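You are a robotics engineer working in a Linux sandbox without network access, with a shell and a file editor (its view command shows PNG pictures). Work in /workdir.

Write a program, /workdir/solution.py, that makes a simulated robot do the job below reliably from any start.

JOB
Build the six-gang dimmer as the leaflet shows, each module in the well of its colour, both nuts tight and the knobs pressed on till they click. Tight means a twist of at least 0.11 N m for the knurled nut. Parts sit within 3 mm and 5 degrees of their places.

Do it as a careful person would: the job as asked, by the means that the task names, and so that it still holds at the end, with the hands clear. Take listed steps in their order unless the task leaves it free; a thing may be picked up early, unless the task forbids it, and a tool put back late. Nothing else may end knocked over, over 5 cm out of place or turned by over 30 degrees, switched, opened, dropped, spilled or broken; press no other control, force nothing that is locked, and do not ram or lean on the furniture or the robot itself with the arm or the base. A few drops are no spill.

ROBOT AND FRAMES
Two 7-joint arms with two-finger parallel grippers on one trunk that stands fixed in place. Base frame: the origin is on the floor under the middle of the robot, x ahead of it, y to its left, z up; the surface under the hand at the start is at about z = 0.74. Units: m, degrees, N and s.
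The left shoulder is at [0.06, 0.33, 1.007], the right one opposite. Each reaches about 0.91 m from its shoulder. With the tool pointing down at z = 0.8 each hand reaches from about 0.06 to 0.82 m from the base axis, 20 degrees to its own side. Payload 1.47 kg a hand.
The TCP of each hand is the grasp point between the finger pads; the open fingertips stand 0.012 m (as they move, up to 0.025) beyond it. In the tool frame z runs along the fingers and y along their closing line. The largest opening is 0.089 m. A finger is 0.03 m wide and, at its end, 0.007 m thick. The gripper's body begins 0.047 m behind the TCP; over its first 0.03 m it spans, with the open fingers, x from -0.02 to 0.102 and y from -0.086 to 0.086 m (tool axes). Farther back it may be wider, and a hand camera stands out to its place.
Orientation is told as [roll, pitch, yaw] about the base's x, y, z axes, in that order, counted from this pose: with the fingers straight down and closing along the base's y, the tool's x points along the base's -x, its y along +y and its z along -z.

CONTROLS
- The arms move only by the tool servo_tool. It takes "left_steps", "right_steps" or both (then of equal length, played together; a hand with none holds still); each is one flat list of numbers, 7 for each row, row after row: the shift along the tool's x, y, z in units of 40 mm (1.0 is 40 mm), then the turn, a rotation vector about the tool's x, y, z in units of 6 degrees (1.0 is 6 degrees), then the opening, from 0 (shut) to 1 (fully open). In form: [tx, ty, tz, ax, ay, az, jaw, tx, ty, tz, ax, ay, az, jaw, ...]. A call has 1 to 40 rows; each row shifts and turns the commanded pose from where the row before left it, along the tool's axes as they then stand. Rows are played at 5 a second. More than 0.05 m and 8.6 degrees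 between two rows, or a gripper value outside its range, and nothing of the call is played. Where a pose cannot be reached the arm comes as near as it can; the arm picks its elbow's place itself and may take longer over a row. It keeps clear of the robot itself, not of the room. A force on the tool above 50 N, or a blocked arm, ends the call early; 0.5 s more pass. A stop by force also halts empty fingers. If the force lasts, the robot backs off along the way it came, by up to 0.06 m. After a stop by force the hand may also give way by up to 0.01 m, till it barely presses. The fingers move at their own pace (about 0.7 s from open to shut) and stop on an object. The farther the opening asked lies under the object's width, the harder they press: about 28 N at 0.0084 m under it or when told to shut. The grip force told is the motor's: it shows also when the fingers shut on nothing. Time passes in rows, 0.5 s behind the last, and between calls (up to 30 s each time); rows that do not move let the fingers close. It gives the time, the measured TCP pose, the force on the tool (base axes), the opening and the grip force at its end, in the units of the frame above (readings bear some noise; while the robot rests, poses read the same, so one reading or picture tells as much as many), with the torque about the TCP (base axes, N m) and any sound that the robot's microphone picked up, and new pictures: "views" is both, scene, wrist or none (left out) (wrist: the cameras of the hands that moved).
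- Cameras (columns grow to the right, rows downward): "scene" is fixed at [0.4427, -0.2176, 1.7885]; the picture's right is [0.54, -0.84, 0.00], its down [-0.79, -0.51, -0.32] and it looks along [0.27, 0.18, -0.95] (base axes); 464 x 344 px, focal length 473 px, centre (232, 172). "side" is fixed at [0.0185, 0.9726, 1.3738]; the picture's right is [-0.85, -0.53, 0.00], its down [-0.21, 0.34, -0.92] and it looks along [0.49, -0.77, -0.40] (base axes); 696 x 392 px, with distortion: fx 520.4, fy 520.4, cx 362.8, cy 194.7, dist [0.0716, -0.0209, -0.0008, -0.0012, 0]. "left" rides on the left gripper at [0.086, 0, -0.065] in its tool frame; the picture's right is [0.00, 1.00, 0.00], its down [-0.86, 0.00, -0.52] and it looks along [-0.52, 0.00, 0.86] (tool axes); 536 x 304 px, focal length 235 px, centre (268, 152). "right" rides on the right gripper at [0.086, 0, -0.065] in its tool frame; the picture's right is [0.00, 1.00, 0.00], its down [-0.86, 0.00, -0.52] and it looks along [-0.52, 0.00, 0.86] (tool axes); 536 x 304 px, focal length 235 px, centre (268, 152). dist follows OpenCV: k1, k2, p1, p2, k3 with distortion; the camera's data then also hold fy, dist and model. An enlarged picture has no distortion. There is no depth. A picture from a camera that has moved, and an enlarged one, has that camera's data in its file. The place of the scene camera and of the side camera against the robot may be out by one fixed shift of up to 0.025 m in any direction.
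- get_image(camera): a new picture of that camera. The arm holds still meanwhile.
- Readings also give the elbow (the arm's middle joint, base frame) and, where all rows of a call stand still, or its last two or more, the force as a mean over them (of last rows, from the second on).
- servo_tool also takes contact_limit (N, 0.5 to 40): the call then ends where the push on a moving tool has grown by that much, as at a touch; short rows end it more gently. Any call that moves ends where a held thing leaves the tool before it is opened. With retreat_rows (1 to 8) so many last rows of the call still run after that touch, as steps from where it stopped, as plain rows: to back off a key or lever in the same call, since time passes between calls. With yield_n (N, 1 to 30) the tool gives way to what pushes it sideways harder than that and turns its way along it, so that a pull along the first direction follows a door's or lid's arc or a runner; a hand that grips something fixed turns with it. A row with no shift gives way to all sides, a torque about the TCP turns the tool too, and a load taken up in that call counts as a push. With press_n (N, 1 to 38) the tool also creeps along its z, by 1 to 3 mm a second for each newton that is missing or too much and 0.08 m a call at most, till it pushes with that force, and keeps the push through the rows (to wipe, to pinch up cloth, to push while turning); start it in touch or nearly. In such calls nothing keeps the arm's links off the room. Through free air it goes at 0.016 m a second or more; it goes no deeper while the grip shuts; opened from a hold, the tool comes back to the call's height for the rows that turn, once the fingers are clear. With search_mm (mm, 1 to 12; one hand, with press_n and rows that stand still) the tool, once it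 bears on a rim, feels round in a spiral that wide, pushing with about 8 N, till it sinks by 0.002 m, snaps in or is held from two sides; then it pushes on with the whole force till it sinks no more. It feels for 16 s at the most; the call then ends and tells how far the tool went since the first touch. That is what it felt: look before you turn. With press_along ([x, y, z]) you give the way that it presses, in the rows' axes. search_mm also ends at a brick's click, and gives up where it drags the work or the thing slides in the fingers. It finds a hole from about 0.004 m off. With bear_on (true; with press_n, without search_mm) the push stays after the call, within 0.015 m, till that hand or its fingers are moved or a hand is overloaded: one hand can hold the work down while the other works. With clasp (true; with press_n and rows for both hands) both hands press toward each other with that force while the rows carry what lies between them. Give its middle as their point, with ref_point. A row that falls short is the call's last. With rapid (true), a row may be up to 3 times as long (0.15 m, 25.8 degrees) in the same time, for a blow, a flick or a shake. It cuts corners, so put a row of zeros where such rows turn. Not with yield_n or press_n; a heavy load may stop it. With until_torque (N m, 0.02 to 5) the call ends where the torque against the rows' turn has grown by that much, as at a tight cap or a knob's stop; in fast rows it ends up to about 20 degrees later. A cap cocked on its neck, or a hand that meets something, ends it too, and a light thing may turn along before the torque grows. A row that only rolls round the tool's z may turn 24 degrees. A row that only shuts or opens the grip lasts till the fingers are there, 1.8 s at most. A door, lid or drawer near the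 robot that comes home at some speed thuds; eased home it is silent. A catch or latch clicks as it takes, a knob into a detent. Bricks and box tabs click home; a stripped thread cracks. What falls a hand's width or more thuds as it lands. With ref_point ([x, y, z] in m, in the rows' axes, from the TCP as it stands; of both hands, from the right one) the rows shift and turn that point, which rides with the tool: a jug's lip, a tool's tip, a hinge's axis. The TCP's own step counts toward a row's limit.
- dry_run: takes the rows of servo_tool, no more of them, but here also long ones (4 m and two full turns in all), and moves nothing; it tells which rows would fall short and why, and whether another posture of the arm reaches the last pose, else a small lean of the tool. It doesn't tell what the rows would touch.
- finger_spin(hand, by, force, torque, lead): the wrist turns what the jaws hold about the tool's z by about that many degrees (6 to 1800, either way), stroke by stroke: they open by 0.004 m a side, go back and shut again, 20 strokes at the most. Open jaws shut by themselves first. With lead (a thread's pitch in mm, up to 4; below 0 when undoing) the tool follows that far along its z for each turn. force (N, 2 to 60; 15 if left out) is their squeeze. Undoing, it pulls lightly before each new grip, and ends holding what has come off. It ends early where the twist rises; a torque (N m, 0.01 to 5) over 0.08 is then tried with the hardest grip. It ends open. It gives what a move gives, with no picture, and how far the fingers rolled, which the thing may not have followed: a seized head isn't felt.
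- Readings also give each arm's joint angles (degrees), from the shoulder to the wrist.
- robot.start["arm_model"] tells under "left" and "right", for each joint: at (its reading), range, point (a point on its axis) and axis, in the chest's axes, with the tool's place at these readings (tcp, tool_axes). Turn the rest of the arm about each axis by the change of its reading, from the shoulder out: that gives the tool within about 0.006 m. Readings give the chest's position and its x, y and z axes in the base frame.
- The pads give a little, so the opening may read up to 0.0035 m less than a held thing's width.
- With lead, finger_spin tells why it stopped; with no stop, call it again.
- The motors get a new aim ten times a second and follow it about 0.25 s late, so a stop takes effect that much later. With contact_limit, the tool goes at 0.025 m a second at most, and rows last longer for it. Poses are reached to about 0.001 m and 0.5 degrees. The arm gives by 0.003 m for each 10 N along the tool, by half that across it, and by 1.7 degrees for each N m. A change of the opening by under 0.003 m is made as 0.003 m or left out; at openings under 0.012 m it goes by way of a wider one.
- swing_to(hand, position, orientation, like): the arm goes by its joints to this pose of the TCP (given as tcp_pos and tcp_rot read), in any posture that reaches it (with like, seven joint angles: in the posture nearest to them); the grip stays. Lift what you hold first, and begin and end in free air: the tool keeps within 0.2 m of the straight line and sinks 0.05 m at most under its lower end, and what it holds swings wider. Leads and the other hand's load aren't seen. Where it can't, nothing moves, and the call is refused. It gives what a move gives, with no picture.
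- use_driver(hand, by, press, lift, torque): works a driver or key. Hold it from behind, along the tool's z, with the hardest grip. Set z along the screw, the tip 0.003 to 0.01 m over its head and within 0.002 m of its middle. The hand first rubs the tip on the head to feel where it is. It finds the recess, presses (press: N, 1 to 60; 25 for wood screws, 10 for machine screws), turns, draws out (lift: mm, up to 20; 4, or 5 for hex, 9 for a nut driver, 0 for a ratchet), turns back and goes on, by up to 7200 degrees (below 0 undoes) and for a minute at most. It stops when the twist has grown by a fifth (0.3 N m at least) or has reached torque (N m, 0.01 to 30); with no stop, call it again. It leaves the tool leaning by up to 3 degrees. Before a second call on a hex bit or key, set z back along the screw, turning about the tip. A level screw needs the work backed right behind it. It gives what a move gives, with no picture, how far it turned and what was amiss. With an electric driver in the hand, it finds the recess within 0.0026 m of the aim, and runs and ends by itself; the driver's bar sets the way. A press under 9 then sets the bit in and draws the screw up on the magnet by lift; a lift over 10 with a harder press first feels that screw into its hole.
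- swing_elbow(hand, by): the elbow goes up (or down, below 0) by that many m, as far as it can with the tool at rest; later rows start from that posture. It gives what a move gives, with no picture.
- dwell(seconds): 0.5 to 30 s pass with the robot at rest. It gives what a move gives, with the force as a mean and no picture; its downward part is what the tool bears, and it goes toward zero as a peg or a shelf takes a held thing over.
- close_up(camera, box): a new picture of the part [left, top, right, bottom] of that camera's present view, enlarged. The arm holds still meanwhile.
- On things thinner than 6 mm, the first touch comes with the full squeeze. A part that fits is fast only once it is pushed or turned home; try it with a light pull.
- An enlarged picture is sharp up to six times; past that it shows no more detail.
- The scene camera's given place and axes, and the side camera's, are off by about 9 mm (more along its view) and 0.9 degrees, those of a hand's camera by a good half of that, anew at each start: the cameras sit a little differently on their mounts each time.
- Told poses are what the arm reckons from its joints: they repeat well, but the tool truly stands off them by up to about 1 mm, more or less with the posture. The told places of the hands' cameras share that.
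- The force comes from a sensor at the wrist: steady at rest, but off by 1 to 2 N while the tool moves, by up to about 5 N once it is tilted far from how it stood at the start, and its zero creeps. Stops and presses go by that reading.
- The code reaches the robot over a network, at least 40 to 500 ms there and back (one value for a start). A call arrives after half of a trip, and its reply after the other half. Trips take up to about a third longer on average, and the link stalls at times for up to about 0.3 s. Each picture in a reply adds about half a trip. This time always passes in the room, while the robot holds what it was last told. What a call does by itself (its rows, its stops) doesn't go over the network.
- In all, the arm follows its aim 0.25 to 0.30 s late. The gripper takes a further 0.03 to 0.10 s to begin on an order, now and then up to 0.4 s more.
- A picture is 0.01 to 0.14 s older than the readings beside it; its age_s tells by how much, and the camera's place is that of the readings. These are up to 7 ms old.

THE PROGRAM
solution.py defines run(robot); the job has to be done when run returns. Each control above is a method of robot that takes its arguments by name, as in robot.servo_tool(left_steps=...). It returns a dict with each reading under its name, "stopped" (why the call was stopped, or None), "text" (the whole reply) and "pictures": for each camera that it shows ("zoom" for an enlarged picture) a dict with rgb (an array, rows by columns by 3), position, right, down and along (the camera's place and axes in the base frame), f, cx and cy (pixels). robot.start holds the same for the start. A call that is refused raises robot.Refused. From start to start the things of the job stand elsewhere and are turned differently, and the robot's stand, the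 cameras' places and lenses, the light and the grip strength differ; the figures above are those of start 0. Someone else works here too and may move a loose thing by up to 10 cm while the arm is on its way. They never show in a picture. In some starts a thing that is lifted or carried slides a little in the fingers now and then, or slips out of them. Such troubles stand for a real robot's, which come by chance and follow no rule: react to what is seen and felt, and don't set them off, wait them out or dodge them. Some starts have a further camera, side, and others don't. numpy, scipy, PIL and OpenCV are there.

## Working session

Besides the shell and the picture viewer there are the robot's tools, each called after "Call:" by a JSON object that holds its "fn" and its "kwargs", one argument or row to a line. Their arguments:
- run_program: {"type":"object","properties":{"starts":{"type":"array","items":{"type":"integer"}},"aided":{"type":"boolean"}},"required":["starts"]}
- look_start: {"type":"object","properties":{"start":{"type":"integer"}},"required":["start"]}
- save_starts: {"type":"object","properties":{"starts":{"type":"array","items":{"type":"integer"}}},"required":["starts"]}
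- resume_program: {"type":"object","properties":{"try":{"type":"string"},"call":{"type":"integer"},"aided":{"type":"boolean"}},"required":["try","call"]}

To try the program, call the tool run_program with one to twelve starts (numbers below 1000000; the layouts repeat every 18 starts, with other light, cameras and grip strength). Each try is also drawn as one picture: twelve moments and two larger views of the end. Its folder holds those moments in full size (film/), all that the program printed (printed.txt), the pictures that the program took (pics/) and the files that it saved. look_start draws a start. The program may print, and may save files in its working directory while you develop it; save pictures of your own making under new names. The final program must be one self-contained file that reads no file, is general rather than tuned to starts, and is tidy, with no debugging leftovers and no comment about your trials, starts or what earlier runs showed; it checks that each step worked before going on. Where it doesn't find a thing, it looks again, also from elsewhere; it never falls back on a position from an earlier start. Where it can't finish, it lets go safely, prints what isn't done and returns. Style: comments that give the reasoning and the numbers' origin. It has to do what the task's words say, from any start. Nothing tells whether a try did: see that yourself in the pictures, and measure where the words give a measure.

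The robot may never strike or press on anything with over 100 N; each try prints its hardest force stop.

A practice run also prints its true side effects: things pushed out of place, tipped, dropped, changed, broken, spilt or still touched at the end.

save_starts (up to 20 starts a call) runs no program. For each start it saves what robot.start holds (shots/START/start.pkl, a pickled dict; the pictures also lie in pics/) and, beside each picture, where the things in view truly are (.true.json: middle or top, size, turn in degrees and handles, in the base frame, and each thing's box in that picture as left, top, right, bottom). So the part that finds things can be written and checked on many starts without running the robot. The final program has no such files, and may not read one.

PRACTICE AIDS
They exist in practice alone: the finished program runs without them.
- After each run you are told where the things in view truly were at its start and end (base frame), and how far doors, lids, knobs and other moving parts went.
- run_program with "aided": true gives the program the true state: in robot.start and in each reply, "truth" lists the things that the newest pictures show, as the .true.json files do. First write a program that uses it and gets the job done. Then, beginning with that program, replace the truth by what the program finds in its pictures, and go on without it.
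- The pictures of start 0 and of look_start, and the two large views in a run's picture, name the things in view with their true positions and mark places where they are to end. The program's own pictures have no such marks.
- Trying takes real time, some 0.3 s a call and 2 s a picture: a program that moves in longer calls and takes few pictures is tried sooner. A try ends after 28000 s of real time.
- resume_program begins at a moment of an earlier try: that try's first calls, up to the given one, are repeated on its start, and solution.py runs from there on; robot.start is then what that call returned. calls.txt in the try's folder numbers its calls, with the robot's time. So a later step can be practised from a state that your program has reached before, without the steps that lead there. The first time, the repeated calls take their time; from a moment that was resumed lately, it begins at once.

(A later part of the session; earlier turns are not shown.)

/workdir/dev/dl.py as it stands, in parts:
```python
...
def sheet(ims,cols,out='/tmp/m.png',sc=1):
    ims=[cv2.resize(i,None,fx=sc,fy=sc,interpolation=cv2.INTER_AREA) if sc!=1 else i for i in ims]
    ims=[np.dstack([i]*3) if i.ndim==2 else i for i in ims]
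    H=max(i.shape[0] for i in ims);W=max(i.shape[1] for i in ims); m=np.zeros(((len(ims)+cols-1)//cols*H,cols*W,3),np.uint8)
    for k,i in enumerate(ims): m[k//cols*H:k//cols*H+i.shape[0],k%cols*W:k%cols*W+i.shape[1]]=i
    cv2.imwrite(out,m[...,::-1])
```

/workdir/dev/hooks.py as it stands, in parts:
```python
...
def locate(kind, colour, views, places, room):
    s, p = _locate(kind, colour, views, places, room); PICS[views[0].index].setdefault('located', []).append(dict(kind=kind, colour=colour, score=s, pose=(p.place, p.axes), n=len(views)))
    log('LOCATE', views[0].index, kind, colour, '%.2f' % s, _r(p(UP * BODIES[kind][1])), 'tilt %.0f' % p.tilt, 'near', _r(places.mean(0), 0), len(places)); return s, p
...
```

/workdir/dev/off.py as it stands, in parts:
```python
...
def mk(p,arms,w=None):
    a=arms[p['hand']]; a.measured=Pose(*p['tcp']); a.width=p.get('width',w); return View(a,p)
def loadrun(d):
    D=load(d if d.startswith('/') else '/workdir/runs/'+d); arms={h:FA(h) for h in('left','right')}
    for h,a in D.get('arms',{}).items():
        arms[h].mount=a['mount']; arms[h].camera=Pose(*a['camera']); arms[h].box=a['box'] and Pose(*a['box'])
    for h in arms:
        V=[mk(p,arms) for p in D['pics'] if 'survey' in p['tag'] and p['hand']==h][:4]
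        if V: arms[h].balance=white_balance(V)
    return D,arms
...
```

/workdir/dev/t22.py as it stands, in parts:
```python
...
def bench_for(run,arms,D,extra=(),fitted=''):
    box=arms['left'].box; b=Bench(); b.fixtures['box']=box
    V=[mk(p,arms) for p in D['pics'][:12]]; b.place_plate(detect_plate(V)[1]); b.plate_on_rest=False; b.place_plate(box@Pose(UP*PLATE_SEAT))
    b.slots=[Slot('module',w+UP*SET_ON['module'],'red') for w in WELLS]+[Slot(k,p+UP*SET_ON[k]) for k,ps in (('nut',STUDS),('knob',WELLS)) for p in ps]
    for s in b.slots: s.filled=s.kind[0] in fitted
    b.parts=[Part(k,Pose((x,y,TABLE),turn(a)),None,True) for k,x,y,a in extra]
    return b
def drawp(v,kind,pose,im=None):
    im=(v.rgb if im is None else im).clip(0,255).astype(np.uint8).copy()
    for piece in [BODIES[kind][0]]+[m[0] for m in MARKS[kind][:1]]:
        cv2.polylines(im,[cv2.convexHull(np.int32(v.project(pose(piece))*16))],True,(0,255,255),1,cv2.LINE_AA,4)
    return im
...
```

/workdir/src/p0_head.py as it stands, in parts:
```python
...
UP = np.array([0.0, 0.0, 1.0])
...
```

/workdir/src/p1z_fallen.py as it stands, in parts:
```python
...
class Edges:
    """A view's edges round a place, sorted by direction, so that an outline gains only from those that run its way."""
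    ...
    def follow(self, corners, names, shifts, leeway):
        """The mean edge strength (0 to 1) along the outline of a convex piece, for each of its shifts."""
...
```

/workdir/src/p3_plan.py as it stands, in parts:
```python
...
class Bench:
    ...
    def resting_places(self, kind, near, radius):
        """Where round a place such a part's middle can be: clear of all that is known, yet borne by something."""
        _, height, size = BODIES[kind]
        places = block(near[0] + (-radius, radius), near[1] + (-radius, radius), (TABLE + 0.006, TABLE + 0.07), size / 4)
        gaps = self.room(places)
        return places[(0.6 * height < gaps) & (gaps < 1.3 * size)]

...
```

View /tmp/m0.png

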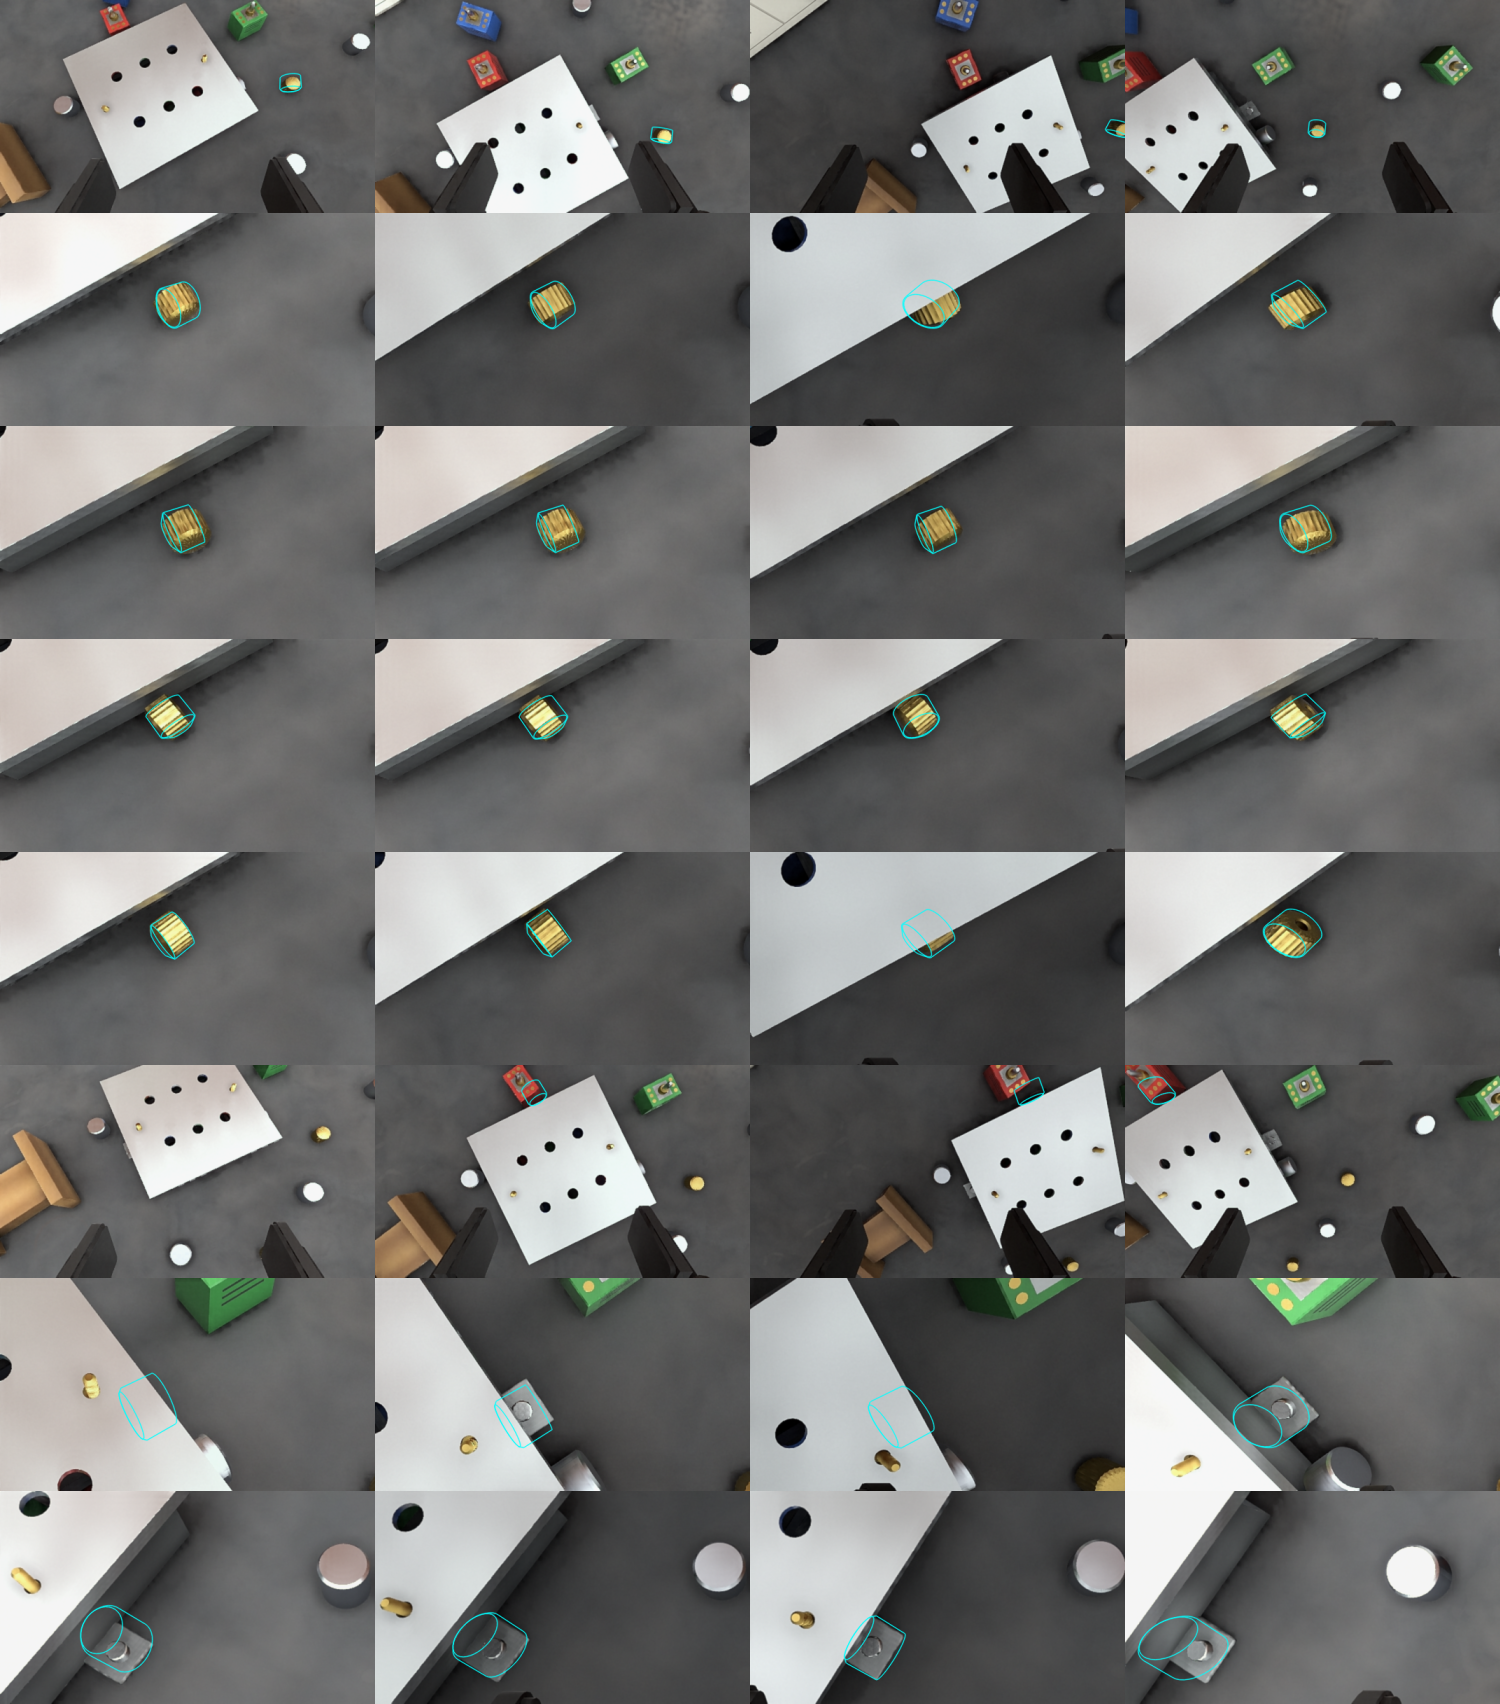

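View /tmp/m1.png

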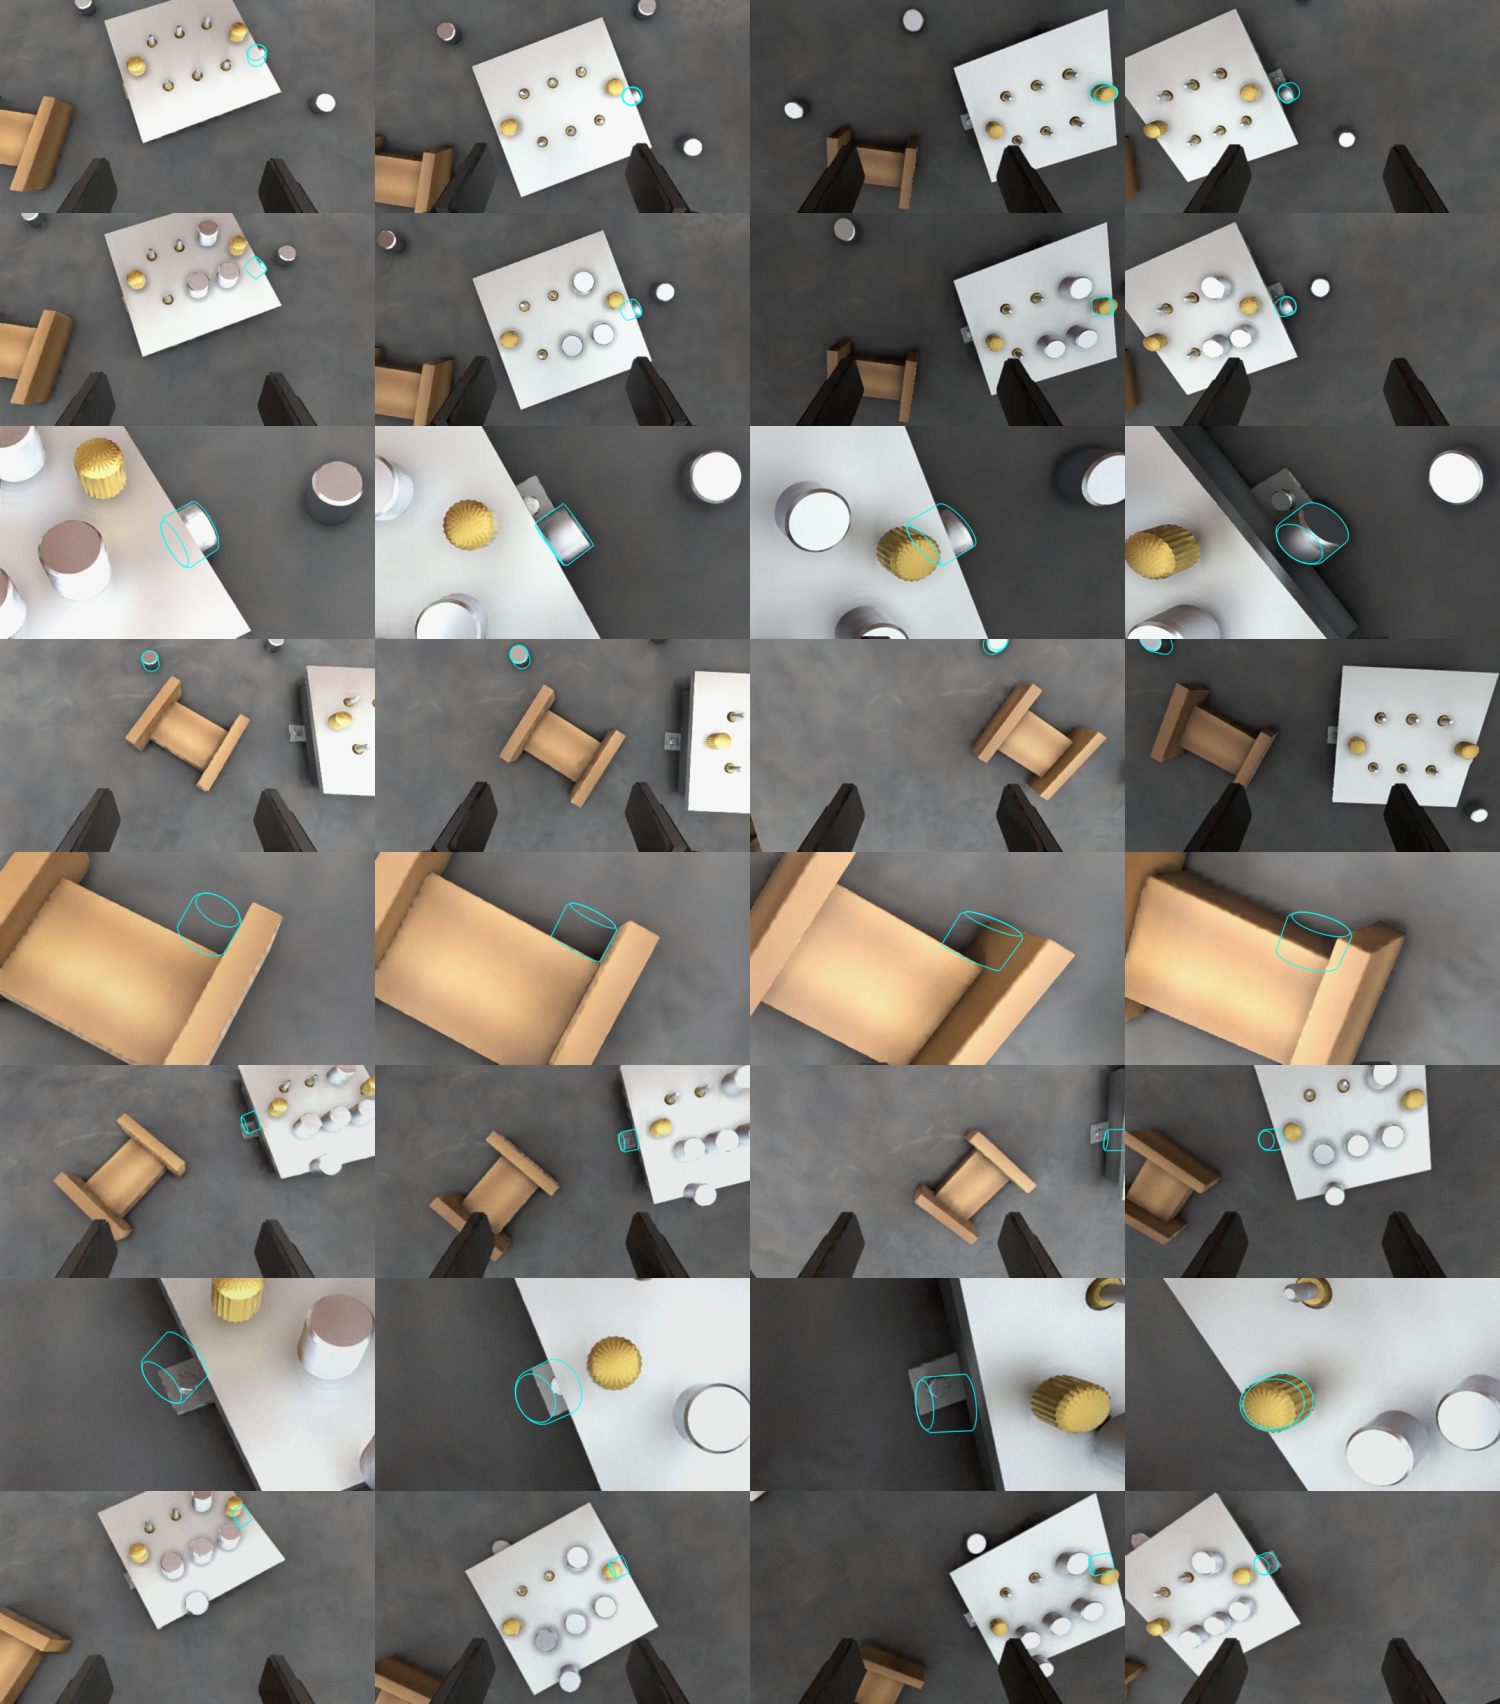

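```bash
cd /workdir/dev; cat > t23.py <<'E'
from t22 import *
D,arms=loadrun('036_start112'); b=bench_for('',arms,D,[('knob',.7023,.058,0)],'mnk')
ims=[]
for i in (312,262):
    V=[mk(p,arms) for p in D['pics'][i:i+4]]
    s,p=locate('knob',None,V,b.resting_places('knob',np.array([.535,.01]),.028),b.room); c=p(UP*.008); print(s,c*1000,p.tilt)
    ims+=[drawp(v,'knob',p) for v in V]
    places=b.resting_places('knob',np.array([.61,.02]),.11); centre=places.mean(0); radius=0.0118
    edges=[Edges(v,centre) for v in V]
    ball = centre + Rotation.random(300, random_state=0).apply(UP * radius)
    L=[e.follow(ball,['any'],places-centre,radius/4) for e in edges]; likely=sum(L)
    for k in range(40):
        j=likely.argmax(); print(k,np.round(places[j]*1000),'%.2f'%likely[j],np.round([l[j] for l in L],2),'<<<' if np.linalg.norm(places[j]-c)<0.008 else ''); likely[np.linalg.norm(places-places[j],axis=1)<radius]=-1
        if np.linalg.norm(places[j]-c)<0.008: break
sheet(ims,2,sc=1.3)
E
python t23.py
```

```text
0.2607077205882353 [517.61   0.03 772.69] 75.58068232427453
0 [582. -14. 801.] 2.08 [0.5  0.72 0.45 0.41] 
1 [641. -14. 801.] 2.04 [0.32 0.73 0.59 0.4 ] 
2 [582.  21. 801.] 1.98 [0.4  0.68 0.48 0.43] 
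3 [611. -55. 766.] 1.98 [0.45 0.64 0.49 0.4 ] 
4 [609. -64. 758.] 1.95 [0.41 0.35 0.5  0.68] 
5 [611.  80. 801.] 1.93 [0.39 0.65 0.45 0.43] 
6 [705.  57. 763.] 1.90 [0.11 0.6  0.89 0.3 ] 
7 [591. -64. 758.] 1.89 [0.31 0.24 0.81 0.53] 
8 [632. -64. 758.] 1.87 [0.76 0.29 0.28 0.54] 
9 [611.  95. 766.] 1.84 [0.33 0.7  0.39 0.42] 
10 [611.  98. 755.] 1.84 [0.38 0.75 0.41 0.3 ] 
11 [582.  54. 801.] 1.83 [0.43 0.61 0.27 0.51] 
12 [600. -58. 766.] 1.78 [0.38 0.31 0.78 0.31] 
13 [529.  54. 790.] 1.78 [0.76 0.83 0.2  0.  ] 
14 [614. 115. 758.] 1.78 [0.33 0.22 0.43 0.8 ] 
15 [609. -40. 801.] 1.77 [0.37 0.64 0.31 0.45] 
16 [623. -58. 766.] 1.72 [0.74 0.3  0.37 0.31] 
17 [614. 124. 749.] 1.71 [0.27 0.28 0.36 0.79] 
18 [585. -69. 749.] 1.71 [0.24 0.2  0.77 0.49] 
19 [614. -55. 752.] 1.68 [0.28 0.68 0.31 0.41] 
20 [609. 109. 766.] 1.67 [0.32 0.22 0.4  0.73] 
21 [705.  60. 775.] 1.66 [0.17 0.36 0.89 0.24] 
22 [635. -67. 746.] 1.62 [0.67 0.3  0.18 0.48] 
23 [597.  77. 766.] 1.61 [0.28 0.27 0.75 0.31] 
24 [600.  98. 766.] 1.58 [0.41 0.31 0.42 0.45] 
25 [623. 109. 763.] 1.58 [0.38 0.26 0.57 0.37] 
26 [609. -72. 778.] 1.56 [0.3  0.34 0.22 0.7 ] 
27 [611. 109. 778.] 1.55 [0.38 0.28 0.44 0.45] 
28 [620. -67. 755.] 1.55 [0.44 0.26 0.32 0.52] 
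29 [594. 112. 755.] 1.55 [0.34 0.27 0.5  0.44] 
30 [626. -34. 766.] 1.53 [0.26 0.27 0.72 0.27] 
31 [606. 109. 752.] 1.53 [0.42 0.29 0.4  0.42] 
32 [582.  45. 810.] 1.53 [0.24 0.39 0.38 0.52] 
33 [597. -31. 798.] 1.51 [0.56 0.23 0.42 0.31] 
34 [611.  71. 810.] 1.50 [0.3  0.61 0.19 0.41] 
35 [614.  95. 784.] 1.48 [0.28 0.27 0.42 0.5 ] 
36 [623.  98. 766.] 1.47 [0.3  0.34 0.43 0.4 ] 
37 [626. 115. 752.] 1.47 [0.38 0.26 0.41 0.42] 
38 [620. -31. 798.] 1.46 [0.29 0.25 0.68 0.23] 
39 [579. -81. 746.] 1.46 [0.15 0.28 0.71 0.31] 
0.2494791666666667 [517.85   9.59 772.1 ] 74.36117267135079
0 [582.  21. 801.] 2.09 [0.42 0.72 0.5  0.44] 
1 [641. -14. 801.] 2.09 [0.32 0.75 0.6  0.41] 
2 [582. -14. 801.] 2.08 [0.49 0.7  0.47 0.42] 
3 [611. -55. 766.] 1.95 [0.44 0.65 0.47 0.39] 
4 [609. -64. 758.] 1.90 [0.39 0.33 0.51 0.67] 
5 [591. -64. 758.] 1.89 [0.31 0.27 0.81 0.51] 
6 [705.  57. 763.] 1.89 [0.11 0.61 0.9  0.28] 
7 [611.  77. 801.] 1.89 [0.39 0.68 0.38 0.44] 
8 [632. -64. 755.] 1.89 [0.75 0.33 0.27 0.54] 
9 [611.  95. 766.] 1.85 [0.33 0.68 0.39 0.45] 
10 [614. 112. 761.] 1.82 [0.37 0.2  0.44 0.81] 
11 [611. -40. 801.] 1.78 [0.31 0.68 0.35 0.44] 
12 [579.  57. 801.] 1.78 [0.59 0.49 0.23 0.47] 
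13 [529.  54. 790.] 1.78 [0.77 0.82 0.19 0.  ] 
14 [611.  98. 752.] 1.77 [0.37 0.74 0.41 0.24] 
15 [597. -58. 766.] 1.74 [0.36 0.28 0.82 0.28] 
16 [614. 121. 752.] 1.74 [0.29 0.27 0.38 0.8 ] 
17 [614. -55. 752.] 1.74 [0.26 0.71 0.35 0.43] 
18 [623. -58. 766.] 1.73 [0.73 0.33 0.36 0.32] 
19 [585. -69. 749.] 1.70 [0.23 0.2  0.77 0.49] 
20 [705.  60. 775.] 1.62 [0.17 0.35 0.9  0.21] 
21 [600.  98. 763.] 1.62 [0.41 0.32 0.43 0.45] 
22 [626. -34. 766.] 1.59 [0.26 0.32 0.74 0.27] 
23 [609. -72. 778.] 1.59 [0.32 0.33 0.25 0.69] 
24 [611. 112. 772.] 1.58 [0.37 0.26 0.41 0.54] 
25 [594.  77. 761.] 1.58 [0.26 0.27 0.75 0.3 ] 
26 [620. -67. 758.] 1.57 [0.43 0.26 0.36 0.53] 
27 [600. -28. 801.] 1.57 [0.63 0.24 0.43 0.27] 
28 [594. 112. 758.] 1.55 [0.34 0.27 0.5  0.44] 
29 [635. -72. 746.] 1.52 [0.68 0.21 0.26 0.37] 
30 [623. 104. 763.] 1.51 [0.3  0.27 0.53 0.42] 
31 [626. 112. 755.] 1.50 [0.39 0.25 0.43 0.43] 
32 [606. 112. 752.] 1.50 [0.42 0.22 0.4  0.46] 
33 [620. -31. 798.] 1.49 [0.29 0.27 0.69 0.24] 
34 [600. -69. 752.] 1.49 [0.33 0.21 0.52 0.43] 
35 [582.  45. 810.] 1.49 [0.25 0.36 0.36 0.51] 
36 [614.  95. 784.] 1.49 [0.31 0.25 0.43 0.48] 
37 [626.  80. 766.] 1.48 [0.73 0.24 0.23 0.27] 
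38 [609. 130. 746.] 1.47 [0.23 0.23 0.29 0.72] 
39 [632. 109. 781.] 1.47 [0.33 0.33 0.53 0.28] 
```

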